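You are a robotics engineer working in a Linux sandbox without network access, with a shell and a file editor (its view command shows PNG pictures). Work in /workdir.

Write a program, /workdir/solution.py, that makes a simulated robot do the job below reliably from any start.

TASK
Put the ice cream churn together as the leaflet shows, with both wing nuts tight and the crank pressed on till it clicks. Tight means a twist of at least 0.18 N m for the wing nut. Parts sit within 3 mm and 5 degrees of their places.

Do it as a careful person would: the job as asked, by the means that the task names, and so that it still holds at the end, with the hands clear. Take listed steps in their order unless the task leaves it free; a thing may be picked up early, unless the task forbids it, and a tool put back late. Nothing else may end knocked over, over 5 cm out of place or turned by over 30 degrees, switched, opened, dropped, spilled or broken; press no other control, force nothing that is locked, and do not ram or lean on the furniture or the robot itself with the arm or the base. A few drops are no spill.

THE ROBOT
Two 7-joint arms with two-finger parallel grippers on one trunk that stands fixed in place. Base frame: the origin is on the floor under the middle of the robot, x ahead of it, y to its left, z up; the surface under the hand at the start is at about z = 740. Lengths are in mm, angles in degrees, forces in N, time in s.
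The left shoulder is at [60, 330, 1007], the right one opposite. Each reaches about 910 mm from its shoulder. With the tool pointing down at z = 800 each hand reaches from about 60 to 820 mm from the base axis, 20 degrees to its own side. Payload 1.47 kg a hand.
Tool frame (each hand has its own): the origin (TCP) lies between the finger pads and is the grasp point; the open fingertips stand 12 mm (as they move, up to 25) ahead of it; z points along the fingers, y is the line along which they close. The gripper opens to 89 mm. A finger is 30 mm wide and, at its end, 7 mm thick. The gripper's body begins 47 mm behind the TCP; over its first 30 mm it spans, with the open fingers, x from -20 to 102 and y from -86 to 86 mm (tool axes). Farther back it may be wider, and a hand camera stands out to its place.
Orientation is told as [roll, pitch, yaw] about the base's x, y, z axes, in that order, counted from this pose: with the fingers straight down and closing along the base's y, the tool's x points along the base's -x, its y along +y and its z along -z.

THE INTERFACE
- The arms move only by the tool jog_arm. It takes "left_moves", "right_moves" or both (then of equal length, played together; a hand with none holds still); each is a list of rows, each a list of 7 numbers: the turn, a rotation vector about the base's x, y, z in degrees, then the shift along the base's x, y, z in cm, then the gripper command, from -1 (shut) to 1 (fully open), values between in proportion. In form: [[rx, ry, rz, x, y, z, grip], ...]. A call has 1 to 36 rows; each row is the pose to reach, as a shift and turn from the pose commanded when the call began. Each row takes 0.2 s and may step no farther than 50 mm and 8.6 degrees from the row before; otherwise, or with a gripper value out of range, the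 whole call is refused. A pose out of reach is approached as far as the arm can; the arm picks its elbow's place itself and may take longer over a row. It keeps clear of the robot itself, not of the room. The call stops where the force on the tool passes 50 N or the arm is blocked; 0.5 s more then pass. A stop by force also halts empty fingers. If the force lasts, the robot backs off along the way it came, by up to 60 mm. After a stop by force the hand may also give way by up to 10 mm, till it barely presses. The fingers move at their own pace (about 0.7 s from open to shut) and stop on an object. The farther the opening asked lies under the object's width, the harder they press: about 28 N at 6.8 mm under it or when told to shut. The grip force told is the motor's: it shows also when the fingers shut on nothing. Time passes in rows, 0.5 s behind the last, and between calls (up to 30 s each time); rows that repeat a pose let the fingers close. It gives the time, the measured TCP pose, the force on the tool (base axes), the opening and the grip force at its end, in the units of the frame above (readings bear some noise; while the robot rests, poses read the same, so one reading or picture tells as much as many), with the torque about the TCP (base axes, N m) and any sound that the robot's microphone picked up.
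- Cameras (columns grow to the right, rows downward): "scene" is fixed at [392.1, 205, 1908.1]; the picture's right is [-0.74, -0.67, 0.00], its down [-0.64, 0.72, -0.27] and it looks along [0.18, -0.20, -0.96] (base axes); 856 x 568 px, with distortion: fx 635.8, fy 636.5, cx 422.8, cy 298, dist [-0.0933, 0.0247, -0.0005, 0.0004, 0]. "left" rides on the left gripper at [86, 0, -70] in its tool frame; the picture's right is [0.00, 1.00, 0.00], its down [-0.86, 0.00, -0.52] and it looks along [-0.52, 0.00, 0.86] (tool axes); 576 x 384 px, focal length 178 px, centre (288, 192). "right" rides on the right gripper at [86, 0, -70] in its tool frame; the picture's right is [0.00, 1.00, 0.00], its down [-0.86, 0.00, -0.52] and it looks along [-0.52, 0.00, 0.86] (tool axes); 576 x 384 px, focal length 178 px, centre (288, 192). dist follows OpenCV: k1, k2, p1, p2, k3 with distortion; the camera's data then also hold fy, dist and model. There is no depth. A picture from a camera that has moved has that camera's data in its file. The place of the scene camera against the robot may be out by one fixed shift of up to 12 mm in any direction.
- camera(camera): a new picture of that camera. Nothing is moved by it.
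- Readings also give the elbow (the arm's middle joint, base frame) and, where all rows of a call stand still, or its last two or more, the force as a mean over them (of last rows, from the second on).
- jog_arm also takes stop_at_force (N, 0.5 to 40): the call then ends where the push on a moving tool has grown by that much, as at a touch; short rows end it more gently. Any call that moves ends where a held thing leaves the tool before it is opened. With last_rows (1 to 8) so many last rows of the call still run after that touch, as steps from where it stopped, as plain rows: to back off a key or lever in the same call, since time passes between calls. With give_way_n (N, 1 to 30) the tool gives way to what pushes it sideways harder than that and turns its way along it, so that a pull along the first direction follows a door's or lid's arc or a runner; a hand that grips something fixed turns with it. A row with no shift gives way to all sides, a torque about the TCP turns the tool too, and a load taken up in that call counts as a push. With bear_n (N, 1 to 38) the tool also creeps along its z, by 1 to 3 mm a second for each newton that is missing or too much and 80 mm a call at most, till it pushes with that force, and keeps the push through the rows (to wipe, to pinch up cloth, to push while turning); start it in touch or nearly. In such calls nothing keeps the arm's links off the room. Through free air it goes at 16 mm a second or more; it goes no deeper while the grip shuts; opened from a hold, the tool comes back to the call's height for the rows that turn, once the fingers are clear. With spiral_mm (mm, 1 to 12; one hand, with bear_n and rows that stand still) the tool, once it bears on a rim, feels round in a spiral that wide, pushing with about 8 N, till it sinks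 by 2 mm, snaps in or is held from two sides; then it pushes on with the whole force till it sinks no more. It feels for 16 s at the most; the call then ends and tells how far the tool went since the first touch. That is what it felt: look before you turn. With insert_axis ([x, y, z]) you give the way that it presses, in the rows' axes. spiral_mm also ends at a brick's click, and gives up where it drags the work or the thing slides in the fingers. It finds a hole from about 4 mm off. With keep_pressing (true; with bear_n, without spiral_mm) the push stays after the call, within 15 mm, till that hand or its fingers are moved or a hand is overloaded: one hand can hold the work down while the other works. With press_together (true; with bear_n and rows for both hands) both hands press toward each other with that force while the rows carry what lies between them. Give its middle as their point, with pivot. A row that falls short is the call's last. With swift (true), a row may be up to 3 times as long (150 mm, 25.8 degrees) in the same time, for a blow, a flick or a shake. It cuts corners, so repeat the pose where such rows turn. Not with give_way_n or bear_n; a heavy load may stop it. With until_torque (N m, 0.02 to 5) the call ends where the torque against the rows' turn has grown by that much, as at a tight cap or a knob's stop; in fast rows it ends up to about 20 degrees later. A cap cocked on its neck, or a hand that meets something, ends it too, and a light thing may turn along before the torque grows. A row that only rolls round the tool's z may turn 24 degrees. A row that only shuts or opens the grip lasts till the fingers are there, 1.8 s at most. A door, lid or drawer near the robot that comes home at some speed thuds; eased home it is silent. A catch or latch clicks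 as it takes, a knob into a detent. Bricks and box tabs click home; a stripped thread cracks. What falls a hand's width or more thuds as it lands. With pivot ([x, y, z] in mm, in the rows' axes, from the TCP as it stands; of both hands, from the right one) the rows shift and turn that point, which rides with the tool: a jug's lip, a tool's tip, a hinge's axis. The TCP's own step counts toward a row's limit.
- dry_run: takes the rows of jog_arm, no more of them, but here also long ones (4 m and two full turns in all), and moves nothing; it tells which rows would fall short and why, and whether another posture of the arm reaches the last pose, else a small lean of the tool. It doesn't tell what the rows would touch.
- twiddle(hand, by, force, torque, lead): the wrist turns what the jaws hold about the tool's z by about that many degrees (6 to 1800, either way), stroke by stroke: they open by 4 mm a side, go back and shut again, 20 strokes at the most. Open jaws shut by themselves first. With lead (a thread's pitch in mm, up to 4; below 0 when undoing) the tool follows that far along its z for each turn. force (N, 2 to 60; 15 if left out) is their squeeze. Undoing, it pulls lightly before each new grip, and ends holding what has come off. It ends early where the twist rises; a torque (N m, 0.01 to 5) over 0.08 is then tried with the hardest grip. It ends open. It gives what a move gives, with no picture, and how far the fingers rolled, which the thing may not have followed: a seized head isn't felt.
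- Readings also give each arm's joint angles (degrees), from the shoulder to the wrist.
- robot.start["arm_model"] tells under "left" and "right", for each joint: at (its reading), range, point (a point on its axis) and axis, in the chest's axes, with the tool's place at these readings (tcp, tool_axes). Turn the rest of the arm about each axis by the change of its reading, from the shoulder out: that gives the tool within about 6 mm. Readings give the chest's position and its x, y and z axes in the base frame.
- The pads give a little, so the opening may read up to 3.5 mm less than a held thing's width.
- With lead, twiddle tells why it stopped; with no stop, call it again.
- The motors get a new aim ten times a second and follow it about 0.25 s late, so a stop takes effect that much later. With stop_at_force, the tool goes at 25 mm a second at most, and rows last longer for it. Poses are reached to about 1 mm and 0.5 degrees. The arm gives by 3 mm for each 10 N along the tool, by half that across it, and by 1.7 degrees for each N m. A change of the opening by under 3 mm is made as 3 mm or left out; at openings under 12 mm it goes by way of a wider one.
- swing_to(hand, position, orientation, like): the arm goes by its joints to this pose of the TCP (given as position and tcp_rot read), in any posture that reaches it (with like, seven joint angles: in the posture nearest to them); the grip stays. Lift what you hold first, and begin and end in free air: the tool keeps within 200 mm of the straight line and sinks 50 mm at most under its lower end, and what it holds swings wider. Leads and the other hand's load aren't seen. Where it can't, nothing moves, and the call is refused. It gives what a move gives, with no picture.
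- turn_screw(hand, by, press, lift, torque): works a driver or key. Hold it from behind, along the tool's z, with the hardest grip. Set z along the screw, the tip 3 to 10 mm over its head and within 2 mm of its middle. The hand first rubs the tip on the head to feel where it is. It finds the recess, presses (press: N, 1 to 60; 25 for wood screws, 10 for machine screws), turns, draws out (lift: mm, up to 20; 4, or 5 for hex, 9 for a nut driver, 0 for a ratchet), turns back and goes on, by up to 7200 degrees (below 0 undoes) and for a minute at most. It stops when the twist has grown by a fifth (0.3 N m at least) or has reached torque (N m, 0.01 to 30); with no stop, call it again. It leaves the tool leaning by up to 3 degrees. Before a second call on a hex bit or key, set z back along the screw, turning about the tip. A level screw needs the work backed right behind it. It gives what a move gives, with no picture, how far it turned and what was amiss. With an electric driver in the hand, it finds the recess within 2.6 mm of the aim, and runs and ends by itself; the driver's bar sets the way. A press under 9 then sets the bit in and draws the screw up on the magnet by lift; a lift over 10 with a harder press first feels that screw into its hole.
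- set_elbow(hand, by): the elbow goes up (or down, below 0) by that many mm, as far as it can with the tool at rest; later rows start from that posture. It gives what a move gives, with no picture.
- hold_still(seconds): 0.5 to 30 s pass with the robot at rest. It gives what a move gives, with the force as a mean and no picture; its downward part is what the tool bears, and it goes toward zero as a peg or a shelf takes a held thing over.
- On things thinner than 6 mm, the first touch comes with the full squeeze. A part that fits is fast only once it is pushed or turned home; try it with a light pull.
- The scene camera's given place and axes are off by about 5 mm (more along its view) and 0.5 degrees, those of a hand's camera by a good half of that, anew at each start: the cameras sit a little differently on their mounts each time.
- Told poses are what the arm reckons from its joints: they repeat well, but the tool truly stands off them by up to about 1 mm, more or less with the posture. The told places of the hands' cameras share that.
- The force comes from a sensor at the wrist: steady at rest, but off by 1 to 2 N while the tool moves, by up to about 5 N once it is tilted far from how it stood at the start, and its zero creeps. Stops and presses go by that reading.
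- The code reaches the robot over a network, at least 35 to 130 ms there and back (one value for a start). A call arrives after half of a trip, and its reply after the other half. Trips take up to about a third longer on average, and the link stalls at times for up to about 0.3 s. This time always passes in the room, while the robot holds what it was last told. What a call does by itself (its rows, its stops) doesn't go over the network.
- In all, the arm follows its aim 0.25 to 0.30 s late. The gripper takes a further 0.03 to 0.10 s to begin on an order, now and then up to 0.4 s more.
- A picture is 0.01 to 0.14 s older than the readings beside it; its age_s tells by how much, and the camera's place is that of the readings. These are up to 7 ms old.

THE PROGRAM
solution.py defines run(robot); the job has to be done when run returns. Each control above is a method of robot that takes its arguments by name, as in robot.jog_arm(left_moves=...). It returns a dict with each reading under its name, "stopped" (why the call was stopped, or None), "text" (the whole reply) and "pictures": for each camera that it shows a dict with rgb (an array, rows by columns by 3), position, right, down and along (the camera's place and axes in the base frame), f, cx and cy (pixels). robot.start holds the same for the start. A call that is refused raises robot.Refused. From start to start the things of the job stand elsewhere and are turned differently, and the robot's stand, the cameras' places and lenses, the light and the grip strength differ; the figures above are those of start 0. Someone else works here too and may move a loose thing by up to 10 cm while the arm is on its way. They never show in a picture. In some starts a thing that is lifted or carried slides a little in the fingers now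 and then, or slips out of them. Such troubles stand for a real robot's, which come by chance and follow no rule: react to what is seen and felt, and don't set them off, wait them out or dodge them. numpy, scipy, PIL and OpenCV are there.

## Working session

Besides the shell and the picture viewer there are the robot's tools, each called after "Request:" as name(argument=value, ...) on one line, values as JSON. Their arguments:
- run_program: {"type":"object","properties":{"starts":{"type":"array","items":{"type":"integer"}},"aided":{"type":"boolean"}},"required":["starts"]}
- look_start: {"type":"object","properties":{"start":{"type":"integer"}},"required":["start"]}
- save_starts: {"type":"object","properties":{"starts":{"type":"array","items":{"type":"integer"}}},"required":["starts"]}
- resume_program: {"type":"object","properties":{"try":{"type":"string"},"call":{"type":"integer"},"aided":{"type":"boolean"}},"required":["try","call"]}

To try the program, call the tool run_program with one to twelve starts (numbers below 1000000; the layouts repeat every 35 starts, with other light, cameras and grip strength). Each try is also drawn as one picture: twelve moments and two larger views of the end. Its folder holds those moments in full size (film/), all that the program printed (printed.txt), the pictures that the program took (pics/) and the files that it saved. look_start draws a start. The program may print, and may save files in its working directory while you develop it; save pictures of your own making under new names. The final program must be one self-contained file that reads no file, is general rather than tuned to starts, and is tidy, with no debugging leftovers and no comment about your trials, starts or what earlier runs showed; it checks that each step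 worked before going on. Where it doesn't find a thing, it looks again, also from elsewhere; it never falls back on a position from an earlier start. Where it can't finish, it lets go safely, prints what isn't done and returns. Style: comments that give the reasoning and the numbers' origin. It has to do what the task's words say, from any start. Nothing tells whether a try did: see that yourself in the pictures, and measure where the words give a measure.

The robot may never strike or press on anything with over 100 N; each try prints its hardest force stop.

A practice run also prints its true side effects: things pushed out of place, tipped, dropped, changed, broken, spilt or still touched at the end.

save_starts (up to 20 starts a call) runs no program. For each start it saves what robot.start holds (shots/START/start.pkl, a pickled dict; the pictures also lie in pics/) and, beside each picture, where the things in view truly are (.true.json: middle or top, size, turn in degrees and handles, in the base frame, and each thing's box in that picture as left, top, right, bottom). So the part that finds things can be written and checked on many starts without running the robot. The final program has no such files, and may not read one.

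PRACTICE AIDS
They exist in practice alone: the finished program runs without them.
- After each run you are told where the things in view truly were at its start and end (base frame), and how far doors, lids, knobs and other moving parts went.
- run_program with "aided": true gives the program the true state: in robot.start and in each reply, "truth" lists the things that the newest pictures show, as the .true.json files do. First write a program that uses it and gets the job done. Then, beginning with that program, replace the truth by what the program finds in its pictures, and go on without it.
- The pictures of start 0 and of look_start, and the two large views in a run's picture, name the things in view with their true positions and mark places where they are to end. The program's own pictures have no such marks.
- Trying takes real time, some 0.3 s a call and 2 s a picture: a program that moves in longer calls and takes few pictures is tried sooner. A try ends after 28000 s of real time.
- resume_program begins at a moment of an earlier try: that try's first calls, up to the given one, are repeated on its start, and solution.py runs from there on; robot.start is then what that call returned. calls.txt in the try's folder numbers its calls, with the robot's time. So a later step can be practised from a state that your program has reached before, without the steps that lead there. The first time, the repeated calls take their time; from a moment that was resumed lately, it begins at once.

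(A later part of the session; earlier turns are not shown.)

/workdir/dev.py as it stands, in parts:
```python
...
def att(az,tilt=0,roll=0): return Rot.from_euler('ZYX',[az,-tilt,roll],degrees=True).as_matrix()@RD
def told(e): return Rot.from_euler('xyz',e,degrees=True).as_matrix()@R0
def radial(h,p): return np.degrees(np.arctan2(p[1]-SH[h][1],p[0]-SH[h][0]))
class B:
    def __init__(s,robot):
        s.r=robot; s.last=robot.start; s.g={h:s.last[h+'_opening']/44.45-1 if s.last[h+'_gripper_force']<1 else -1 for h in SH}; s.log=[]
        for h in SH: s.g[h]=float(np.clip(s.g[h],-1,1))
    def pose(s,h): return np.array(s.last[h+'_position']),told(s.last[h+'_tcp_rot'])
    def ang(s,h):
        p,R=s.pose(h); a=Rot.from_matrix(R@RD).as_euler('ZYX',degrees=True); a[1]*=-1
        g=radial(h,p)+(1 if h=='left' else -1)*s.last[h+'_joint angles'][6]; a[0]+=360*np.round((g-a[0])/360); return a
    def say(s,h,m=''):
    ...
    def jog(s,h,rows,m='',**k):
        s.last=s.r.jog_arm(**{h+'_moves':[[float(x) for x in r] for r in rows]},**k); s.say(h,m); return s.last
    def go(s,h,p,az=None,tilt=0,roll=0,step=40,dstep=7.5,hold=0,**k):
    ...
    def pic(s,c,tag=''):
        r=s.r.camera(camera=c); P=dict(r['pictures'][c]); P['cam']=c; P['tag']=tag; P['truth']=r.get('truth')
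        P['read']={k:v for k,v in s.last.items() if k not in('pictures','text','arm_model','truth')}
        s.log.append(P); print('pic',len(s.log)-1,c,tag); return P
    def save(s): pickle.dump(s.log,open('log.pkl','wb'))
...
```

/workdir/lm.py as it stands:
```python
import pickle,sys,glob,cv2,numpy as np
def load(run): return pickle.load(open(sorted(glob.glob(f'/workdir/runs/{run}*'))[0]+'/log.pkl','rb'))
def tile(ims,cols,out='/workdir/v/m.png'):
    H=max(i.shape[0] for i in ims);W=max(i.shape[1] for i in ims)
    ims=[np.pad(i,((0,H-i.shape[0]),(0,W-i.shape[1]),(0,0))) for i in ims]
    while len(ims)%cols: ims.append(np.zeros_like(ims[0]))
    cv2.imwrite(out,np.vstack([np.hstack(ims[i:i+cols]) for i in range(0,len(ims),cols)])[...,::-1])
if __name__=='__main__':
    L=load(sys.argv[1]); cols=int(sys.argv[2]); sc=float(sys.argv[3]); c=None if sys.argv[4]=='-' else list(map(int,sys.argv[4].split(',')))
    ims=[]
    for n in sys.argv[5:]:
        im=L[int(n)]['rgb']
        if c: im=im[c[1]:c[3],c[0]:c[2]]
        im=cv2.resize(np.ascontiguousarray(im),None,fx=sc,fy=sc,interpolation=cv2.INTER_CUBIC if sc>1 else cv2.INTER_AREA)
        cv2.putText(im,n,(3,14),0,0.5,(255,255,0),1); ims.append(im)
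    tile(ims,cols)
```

View /workdir/v/m.png

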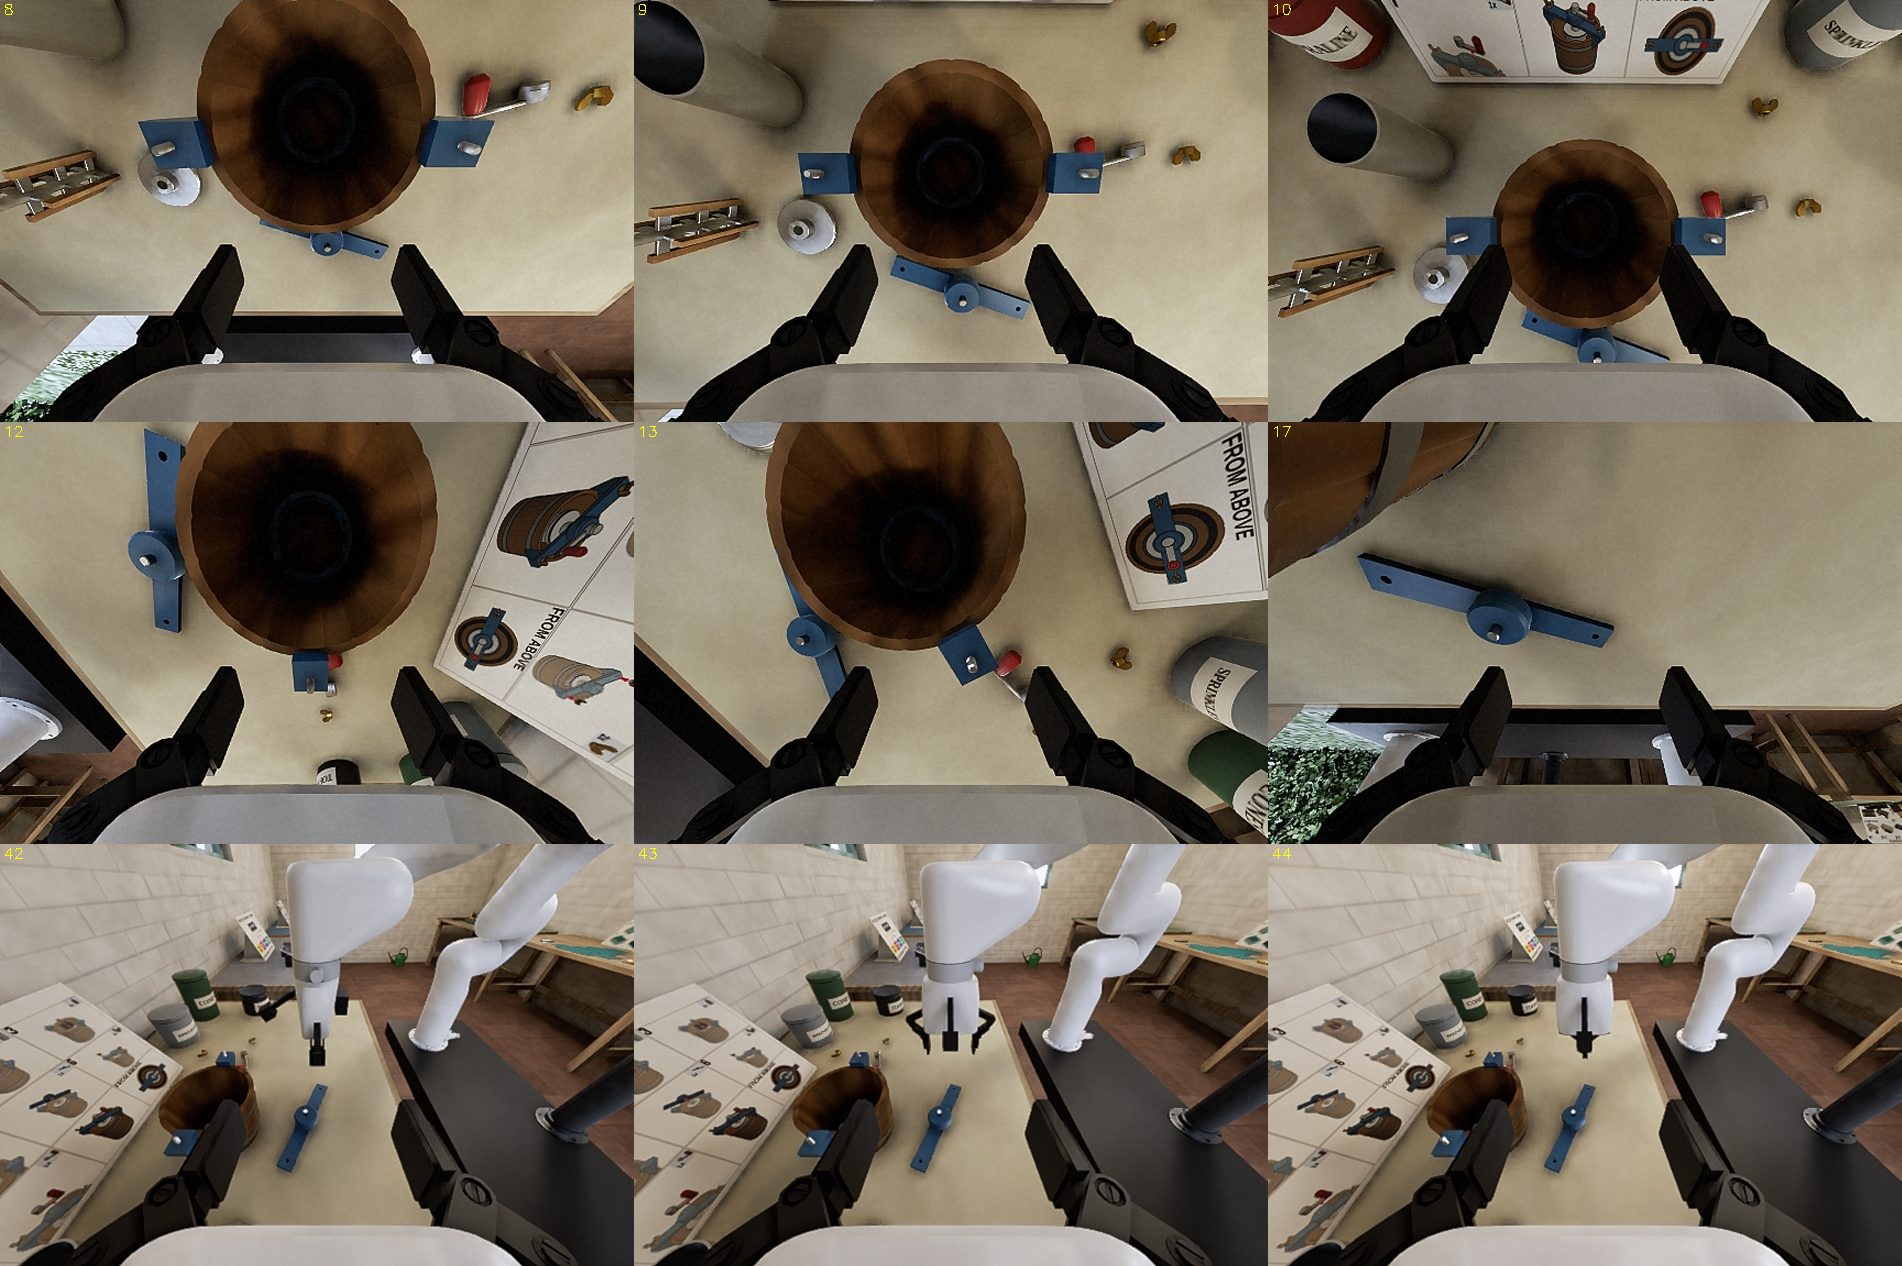

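```bash
cd /workdir; python3 - <<'EOF'
from lm import *
from dev import *
L=load('005')
for i in [0,8,10,12,14,15,17,21,28,29,31,36,37,42]:
    P=L[i];h=P['cam'];R=told(P['read'][h+'_tcp_rot'])
    print(i,h,R.T@(np.array(P['position'])-P['read'][h+'_position']),(R.T@P['along']).round(4)*1000,(R.T@P['right'])*1000,P['age_s'])
ims=[]
for i in [42,43,44]:
    P=L[i]; R=told(P['read']['right_tcp_rot']); p=np.array(P['read']['right_position'])
    C=np.array([P['right'],P['down'],P['along']])
    ax=R[:,0] if i==42 else R[:,1]
    u,v=np.meshgrid(np.arange(-150,150,.5),np.arange(-330,60,.5))
    X=p+u[...,None]*ax+v[...,None]*R[:,2]
    c=(X-P['position'])@C.T; px=c[...,:2]/c[...,2:]*P['f']+[P['cx']-.5,P['cy']-.5]
    im=cv2.remap(P['rgb'],px[...,0].astype('f4'),px[...,1].astype('f4'),cv2.INTER_CUBIC)
    for k in range(-150,150,50): cv2.line(im,(2*(k+150),0),(2*(k+150),779),(0,255,0),1); cv2.putText(im,str(k),(2*(k+150)+2,770),0,.5,(255,0,0))
    for k in range(-300,60,50): cv2.line(im,(0,2*(k+330)),(599,2*(k+330)),(0,255,0),1); cv2.putText(im,str(k),(2,2*(k+330)-2),0,.5,(255,0,0))
    ims.append(im)
tile(ims,3)
EOF
```

```text
0 right [ 87.1   -0.75 -71.5 ] [-517.4    0.5  855.8] [  -0.05 1000.     -0.6 ] 0.041
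8 right [ 87.1   -0.73 -71.5 ] [-518.1    1.   855.4] [  -0.31 1000.01   -1.45] 0.021
10 right [ 87.65  -0.33 -71.15] [-517.     0.4  855.9] [  -0.13 1000.     -0.63] 0.035
12 right [ 86.26   0.36 -70.3 ] [-518.6   -1.6  855. ] [   0.17 1000.03    2.04] 0.027
14 right [ 86.63   1.21 -71.61] [-517.5   -1.7  855.7] [ -1.36 999.99   1.06] 0.041
15 right [ 85.88  -0.91 -71.5 ] [-517.1    1.4  855.9] [   0.01 1000.01   -1.7 ] 0.032
17 right [ 86.54  -0.69 -71.04] [-517.2    1.1  855.9] [  -0.3  1000.01   -1.53] 0.048
21 right [ 85.65   0.64 -71.65] [-516.2   -2.1  856.4] [  -0.28 1000.      2.4 ] 0.024
28 right [ 87.83   0.14 -70.93] [-518.6    1.6  855.1] [  -1.27 1000.03   -2.62] 0.021
29 right [ 86.03   1.09 -71.45] [-517.5   -1.1  855.6] [  -1.9  1000.07    0.07] 0.025
31 left [ 86.08   0.8  -69.75] [-516.9    0.2  856.1] [   0.4 1000.    -0. ] 0.045
36 left [ 87.7    0.01 -69.8 ] [-516.9    0.1  856. ] [   0.15 1000.02   -0.06] 0.047
37 left [ 85.17  -0.05 -69.86] [-517.9   -0.1  855.4] [  -0.64 1000.     -0.2 ] 0.029
42 left [ 86.25  -0.17 -68.85] [-516.9    1.1  856. ] [   0.2  1000.01   -1.21] 0.035
```

View /workdir/v/m.png

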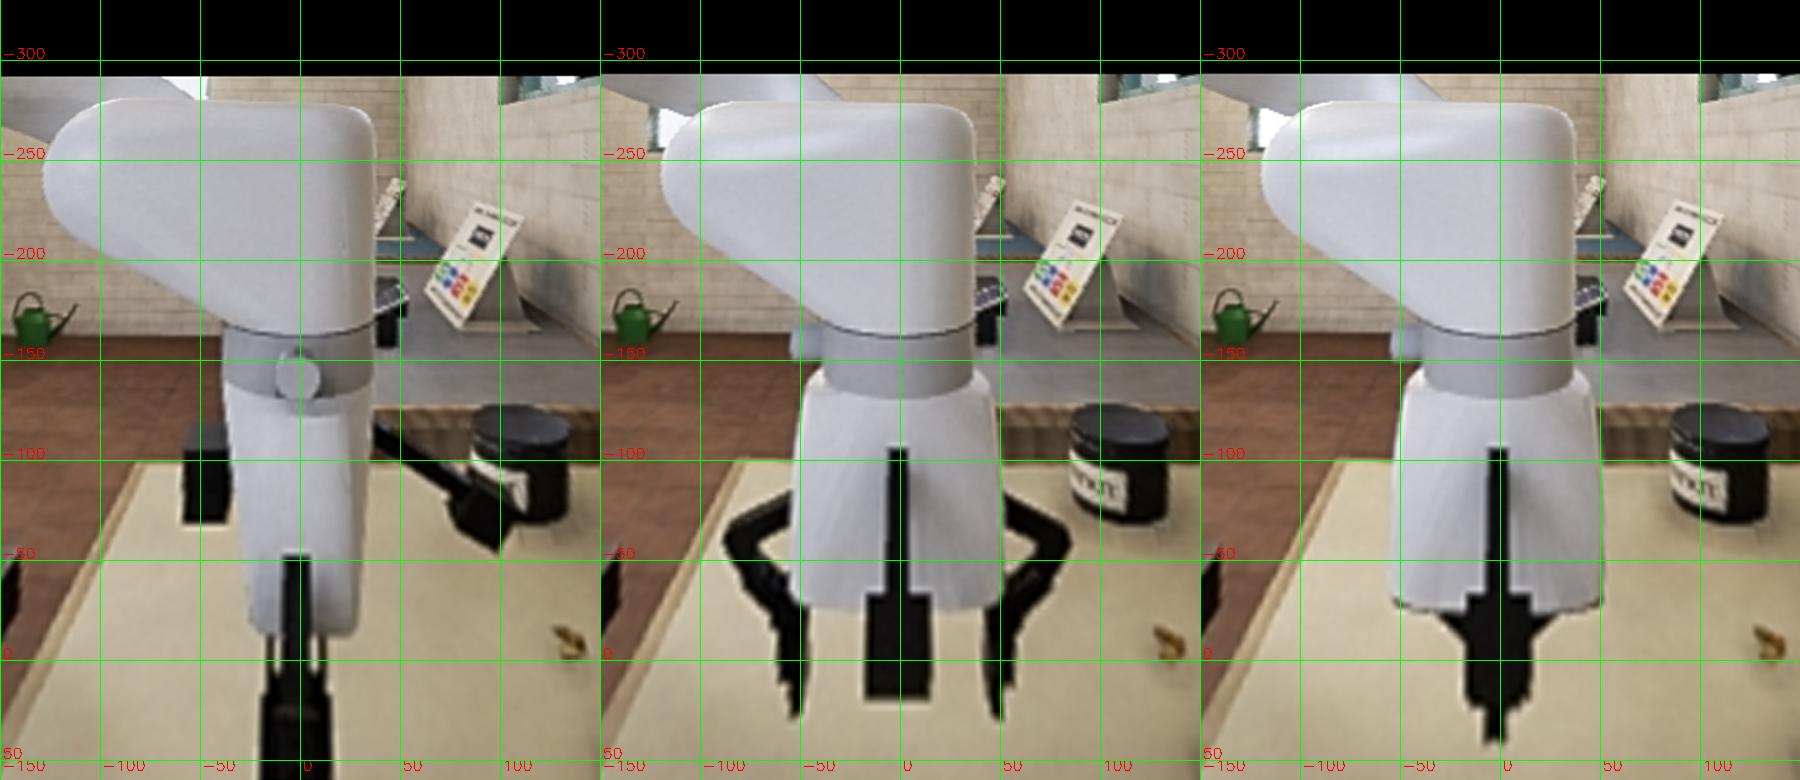

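```bash
cd /workdir
cat > solution.py <<'EOF'
import sys; sys.path.insert(0,'/workdir')
from dev import *
def run(robot):
    b=B(robot); h='right'
    b.go(h,[620,-96,960],0,20)
    b.go(h,[620,-96,920],0,31,hold=2); b.pic(h)
    for d in [[.5,0,0],[.5,0,0],[.5,0,0],[0,.5,0],[0,.5,0],[0,.5,0],[0,0,0],[-1,0,0],[-1,0,0],[0,-1,0],[0,-1,0],[0,-.3,0],[0,-.3,0],[0,.3,0],[0,.3,0],[0,.3,0],[5,0,0],[-5,0,0],[0,5,0],[0,-5,0],[0,0,0]]:
        b.jog(h,[[0,0,0,*(np.array(d)/10),1]]*2); b.pic(h,d)
    b.save()
EOF
```

```text
(no output)
```

Request:
run_program(starts=[0])

```text
start 0: the program ran to its end; ended at 31 s after 45 calls; force stops 0; side effects: none; picture: runs/006_start0/film.png
truly, at the start (base frame, mm): cream can middle [753.0, 233.0, 792.0], turned -37.0 degrees; dasher middle [591.0, 313.0, 809.0], turned 73.0 degrees; can lid middle [579.0, 209.0, 752.0], turned 76.0 degrees; gear bridge middle [478.0, -16.0, 761.0], turned 69.0 degrees; wing nut middle [680.0, -325.0, 747.0], turned -80.0 degrees; wing nut middle [826.0, -259.0, 747.0], turned 85.0 degrees; crank middle [689.0, -212.0, 752.0], turned 106.0 degrees; wafer tin middle [715.0, 560.0, 800.0], turned -62.0 degrees; toffee tin middle [715.0, -560.0, 790.0], turned -118.0 degrees; ice cream pail middle [655.0, 0.0, 816.0], turned -90.0 degrees; sprinkle crock middle [935.0, -345.0, 800.0], turned -107.0 degrees; cone tin middle [925.0, -520.0, 830.0], turned -116.0 degrees
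truly, at the end (base frame, mm): cream can middle [753.0, 233.0, 792.0], turned -37.0 degrees; dasher middle [591.0, 313.0, 809.0], turned 73.0 degrees; can lid middle [579.0, 209.0, 752.0], turned 76.0 degrees; gear bridge middle [478.0, -16.0, 761.0], turned 69.0 degrees; wing nut middle [680.0, -325.0, 747.0], turned -80.0 degrees; wing nut middle [826.0, -259.0, 747.0], turned 85.0 degrees; crank middle [689.0, -212.0, 752.0], turned 106.0 degrees; ice cream pail middle [655.0, 0.0, 816.0], turned -90.0 degrees; wafer tin middle [715.0, 560.0, 800.0], turned -62.0 degrees; leaflet middle [957.0, 12.0, 873.0], turned -90.0 degrees; sprinkle crock middle [935.0, -345.0, 800.0], turned -107.0 degrees
 0.0|M -0.04 0.00 -0.04|o 88.9 0|J 157 -23 -128 114 -59 34 68|  
pic 4 right [0, 0.5, 0]
13 r |p 622.1 -95.6 920.0|a -0.2 31.1 0.0|F -0.2 0.0 -0.2|M 0.00 -0.03 -0.01|o 88.9 0|J 157 -23 -128 114 -59 34 68|  
pic 5 right [0, 0.5, 0]
14 r |p 622.0 -95.6 920.0|a -0.2 31.1 0.0|F -0.3 -0.2 0.1|M 0.02 -0.01 0.00|o 88.9 0|J 157 -23 -128 114 -59 34 68|  
pic 6 right [0, 0.5, 0]
15 r |p 622.0 -95.6 920.0|a -0.2 31.1 0.0|F -0.1 -0.2 0.0|M 0.02 -0.01 0.00|o 88.9 0|J 157 -23 -128 114 -59 34 68|  
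pic 7 right [0, 0, 0]
16 r |p 620.3 -95.3 919.8|a -0.2 31.1 0.0|F -0.2 -0.2 -0.1|M 0.02 -0.04 0.00|o 88.9 0|J 157 -23 -128 115 -59 34 68|  
pic 8 right [-1, 0, 0]
17 r |p 619.7 -94.5 919.9|a -0.2 31.1 0.0|F -0.2 -0.1 -0.1|M 0.01 -0.02 -0.01|o 88.9 0|J 157 -23 -128 115 -59 34 68|  
pic 9 right [-1, 0, 0]
18 r |p 619.7 -95.8 919.8|a -0.2 31.1 0.0|F -0.4 -0.2 -0.3|M 0.02 -0.06 -0.01|o 88.9 0|J 156 -23 -128 115 -59 34 68|  
pic 10 right [0, -1, 0]
20 r |p 619.4 -97.3 919.9|a -0.2 31.1 0.0|F -0.2 0.4 0.1|M -0.05 0.00 -0.04|o 88.9 0|J 156 -22 -128 115 -59 34 68|  
pic 11 right [0, -1, 0]
21 r |p 619.5 -97.3 919.9|a -0.2 31.1 0.0|F -0.1 0.0 -0.1|M 0.00 0.00 -0.01|o 88.9 0|J 156 -22 -128 115 -59 34 68|  
pic 12 right [0, -0.3, 0]
22 r |p 619.5 -97.3 919.9|a -0.2 31.1 0.0|F 0.0 0.2 -0.1|M -0.03 0.00 -0.03|o 88.9 0|J 156 -22 -128 115 -59 34 68|  
pic 13 right [0, -0.3, 0]
23 r |p 619.5 -97.3 919.9|a -0.2 31.1 0.0|F -0.4 0.3 -0.2|M -0.04 -0.05 -0.03|o 88.9 0|J 156 -22 -128 115 -59 34 68|  
pic 14 right [0, 0.3, 0]
24 r |p 619.5 -97.3 919.9|a -0.2 31.1 0.0|F -0.2 0.2 0.0|M -0.03 -0.01 -0.03|o 88.9 0|J 156 -22 -128 115 -59 34 68|  
pic 15 right [0, 0.3, 0]
25 r |p 619.5 -97.3 919.9|a -0.2 31.1 0.0|F -0.3 0.3 0.0|M -0.04 -0.02 -0.03|o 88.9 0|J 156 -22 -128 115 -59 34 68|  
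pic 16 right [0, 0.3, 0]
26 r |p 625.1 -96.7 920.2|a -0.2 31.1 0.0|F 0.1 0.2 -0.1|M -0.02 0.02 -0.03|o 88.9 0|J 157 -24 -128 114 -60 34 68|  
pic 17 right [5, 0, 0]
28 r |p 619.4 -97.1 919.6|a -0.2 31.1 0.0|F 0.1 0.2 -0.1|M -0.03 0.02 -0.03|o 88.9 0|J 156 -23 -128 115 -59 34 68|  
pic 18 right [-5, 0, 0]
29 r |p 619.4 -91.9 919.9|a -0.2 31.1 0.0|F -0.1 0.5 0.0|M -0.07 0.00 -0.05|o 88.9 0|J 157 -23 -128 114 -60 35 69|  
pic 19 right [0, 5, 0]
30 r |p 619.8 -96.9 919.6|a -0.1 31.1 0.0|F -0.1 0.0 -0.3|M -0.01 -0.03 -0.02|o 88.9 0|J 156 -23 -127 115 -59 34 68|  
pic 20 right [0, -5, 0]
31 r |p 619.9 -96.9 919.7|a -0.2 31.1 0.0|F -0.2 0.0 -0.2|M -0.01 -0.03 -0.02|o 88.9 0|J 156 -23 -127 115 -59 34 68|  
pic 21 right [0, 0, 0]
```

```bash
cd /workdir; python3 - <<'EOF'
from lm import *
from dev import *
L=load('006'); P0=L[0]
def proj(P,X):
    c=np.array([P['right'],P['down'],P['along']])@(X-np.array(P['position'])); return c[:2]/c[2]*P['f']+[P['cx'],P['cy']],c[2]
u,d=proj(P0,np.array([655,-96,872.])); u=u.astype(int)
g=lambda P:cv2.GaussianBlur(P['rgb'][...,2].astype('f4')-P['rgb'][...,0],(0,0),1)[u[1]-45:u[1]+45,u[0]-45:u[0]+45].copy()
cum=np.zeros(3)
for P in L[1:]:
    W=np.eye(2,3,dtype='f4'); _,W=cv2.findTransformECC(g(P0),g(P),W,cv2.MOTION_TRANSLATION)
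    cum+=P['tag']; X=np.array([655,-96,872.])
    k=d/P['f']; e=(proj(P,X)[0]-proj(P0,X)[0])*k
    print('cmd',cum[:2],'tcp',(np.array(P['read']['right_position'])-P0['read']['right_position']),'cam',np.array(P['position'])-P0['position'],'camproj',e[::-1],'img',(W[:,2]*k)[::-1])
EOF
```

```text
cmd [0.5 0. ] tcp [ 0.9 -0.1 -0.4] cam [ 0.8  0.2 -0.3] camproj [0.68 0.29] img [ 0.86 -0.03]
cmd [1. 0.] tcp [ 1.7  0.7 -0.3] cam [ 1.6  0.9 -0.3] camproj [1.47 0.92] img [1.66 0.76]
cmd [1.5 0. ] tcp [ 2.3 -0.2 -0.1] cam [ 2.2  0.1 -0.4] camproj [2.07 0.15] img [ 2.39 -0.12]
cmd [1.5 0.5] tcp [ 1.7  0.6 -0.4] cam [ 1.4  1.1 -0.2] camproj [1.29 1.09] img [1.45 0.86]
cmd [1.5 1. ] tcp [ 2.5  1.1 -0.1] cam [ 2.2  1.7 -0.4] camproj [2.09 1.68] img [2.41 1.48]
cmd [1.5 1.5] tcp [ 2.4  1.1 -0.1] cam [ 2.1  1.7 -0.4] camproj [1.97 1.68] img [2.34 1.48]
cmd [1.5 1.5] tcp [ 2.4  1.1 -0.1] cam [ 2.1  1.7 -0.4] camproj [1.97 1.68] img [2.34 1.48]
cmd [0.5 1.5] tcp [ 0.7  1.4 -0.3] cam [ 0.6  1.8 -0.3] camproj [0.46 1.77] img [0.63 1.68]
cmd [-0.5  1.5] tcp [ 0.1  2.2 -0.2] cam [ 0.   2.9 -0.4] camproj [-0.17  2.89] img [-0.06  2.74]
cmd [-0.5  0.5] tcp [ 0.1  0.9 -0.3] cam [-0.1  1.4 -0.6] camproj [-0.23  1.4 ] img [-0.19  1.04]
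cmd [-0.5 -0.5] tcp [-0.2 -0.6 -0.2] cam [-0.1 -0.1 -0.5] camproj [-0.21 -0.13] img [-0.28 -0.48]
cmd [-0.5 -0.8] tcp [-0.1 -0.6 -0.2] cam [-0.1 -0.1 -0.5] camproj [-0.21 -0.12] img [-0.23 -0.48]
cmd [-0.5 -1.1] tcp [-0.1 -0.6 -0.2] cam [-0.1 -0.1 -0.5] camproj [-0.21 -0.12] img [-0.24 -0.48]
cmd [-0.5 -0.8] tcp [-0.1 -0.6 -0.2] cam [-0.1 -0.1 -0.5] camproj [-0.21 -0.12] img [-0.23 -0.47]
cmd [-0.5 -0.5] tcp [-0.1 -0.6 -0.2] cam [-0.1 -0.1 -0.5] camproj [-0.21 -0.12] img [-0.23 -0.47]
cmd [-0.5 -0.2] tcp [-0.1 -0.6 -0.2] cam [-0.1 -0.1 -0.5] camproj [-0.21 -0.12] img [-0.24 -0.48]
cmd [ 4.5 -0.2] tcp [5.5 0.  0.1] cam [ 5.3  0.3 -0.3] camproj [5.24 0.33] img [5.41 0.02]
cmd [-0.5 -0.2] tcp [-0.2 -0.4 -0.5] cam [-0.2  0.2 -0.5] camproj [-0.31  0.18] img [-0.44 -0.08]
cmd [-0.5  4.8] tcp [-0.2  4.8 -0.2] cam [-0.3  5.5 -0.5] camproj [-0.43  5.53] img [-0.4   5.38]
cmd [-0.5 -0.2] tcp [ 0.2 -0.2 -0.5] cam [ 0.1  0.3 -0.5] camproj [-0.01  0.33] img [-0.01 -0.04]
cmd [-0.5 -0.2] tcp [ 0.3 -0.2 -0.4] cam [ 0.1  0.3 -0.5] camproj [-0.01  0.35] img [ 0.04 -0.05]
```

```bash
cd /workdir
python3 - <<'EOF'
s=open('dev.py').read()
s=s.replace("class B:","_f=None\ndef print(*a):\n    global _f\n    import builtins\n    if _f is None: _f=open('dev.txt','w')\n    builtins.print(*a,file=_f,flush=True)\nclass B:")
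s+="\n__all__=[k for k in dir() if k!='print' and not k.startswith('_')]\n"
open('dev.py','w').write(s)
EOF
python3 - <<'EOF'
from lm import *
from dev import *
L=load('005')
def crop(i,X,r,S=480):
    P=L[i];c=np.array([P['right'],P['down'],P['along']])@(np.array(X)-np.array(P['position'])); u=c[:2]/c[2]*P['f']+[P['cx']-.5,P['cy']-.5]
    k=S/(2*r*P['f']/c[2]); M=np.array([[k,0,S/2-k*u[0]],[0,k,S/2-k*u[1]]])
    im=cv2.warpAffine(P['rgb'],M,(S,S),flags=cv2.INTER_CUBIC); im=(255*(im/255)**.8).astype('u1'); cv2.putText(im,f'{i} +-{r}',(3,14),0,0.5,(255,255,0),1); return im
tile([crop(24,[689,-212,752],55),crop(23,[689,-212,752],55),crop(25,[689,-212,752],55),crop(28,[680,-325,747],25),crop(29,[680,-325,747],25),crop(27,[680,-325,747],25),crop(41,[579,209,752],50),crop(39,[753,233,845],50),crop(36,[591,313,850],50),crop(16,[655,-96,880],30),crop(21,[478,-16,765],45),crop(0,[500,-330,1000]+att(0)@[0,50,-10],45)],4)
EOF
```

```text
(no output)
```

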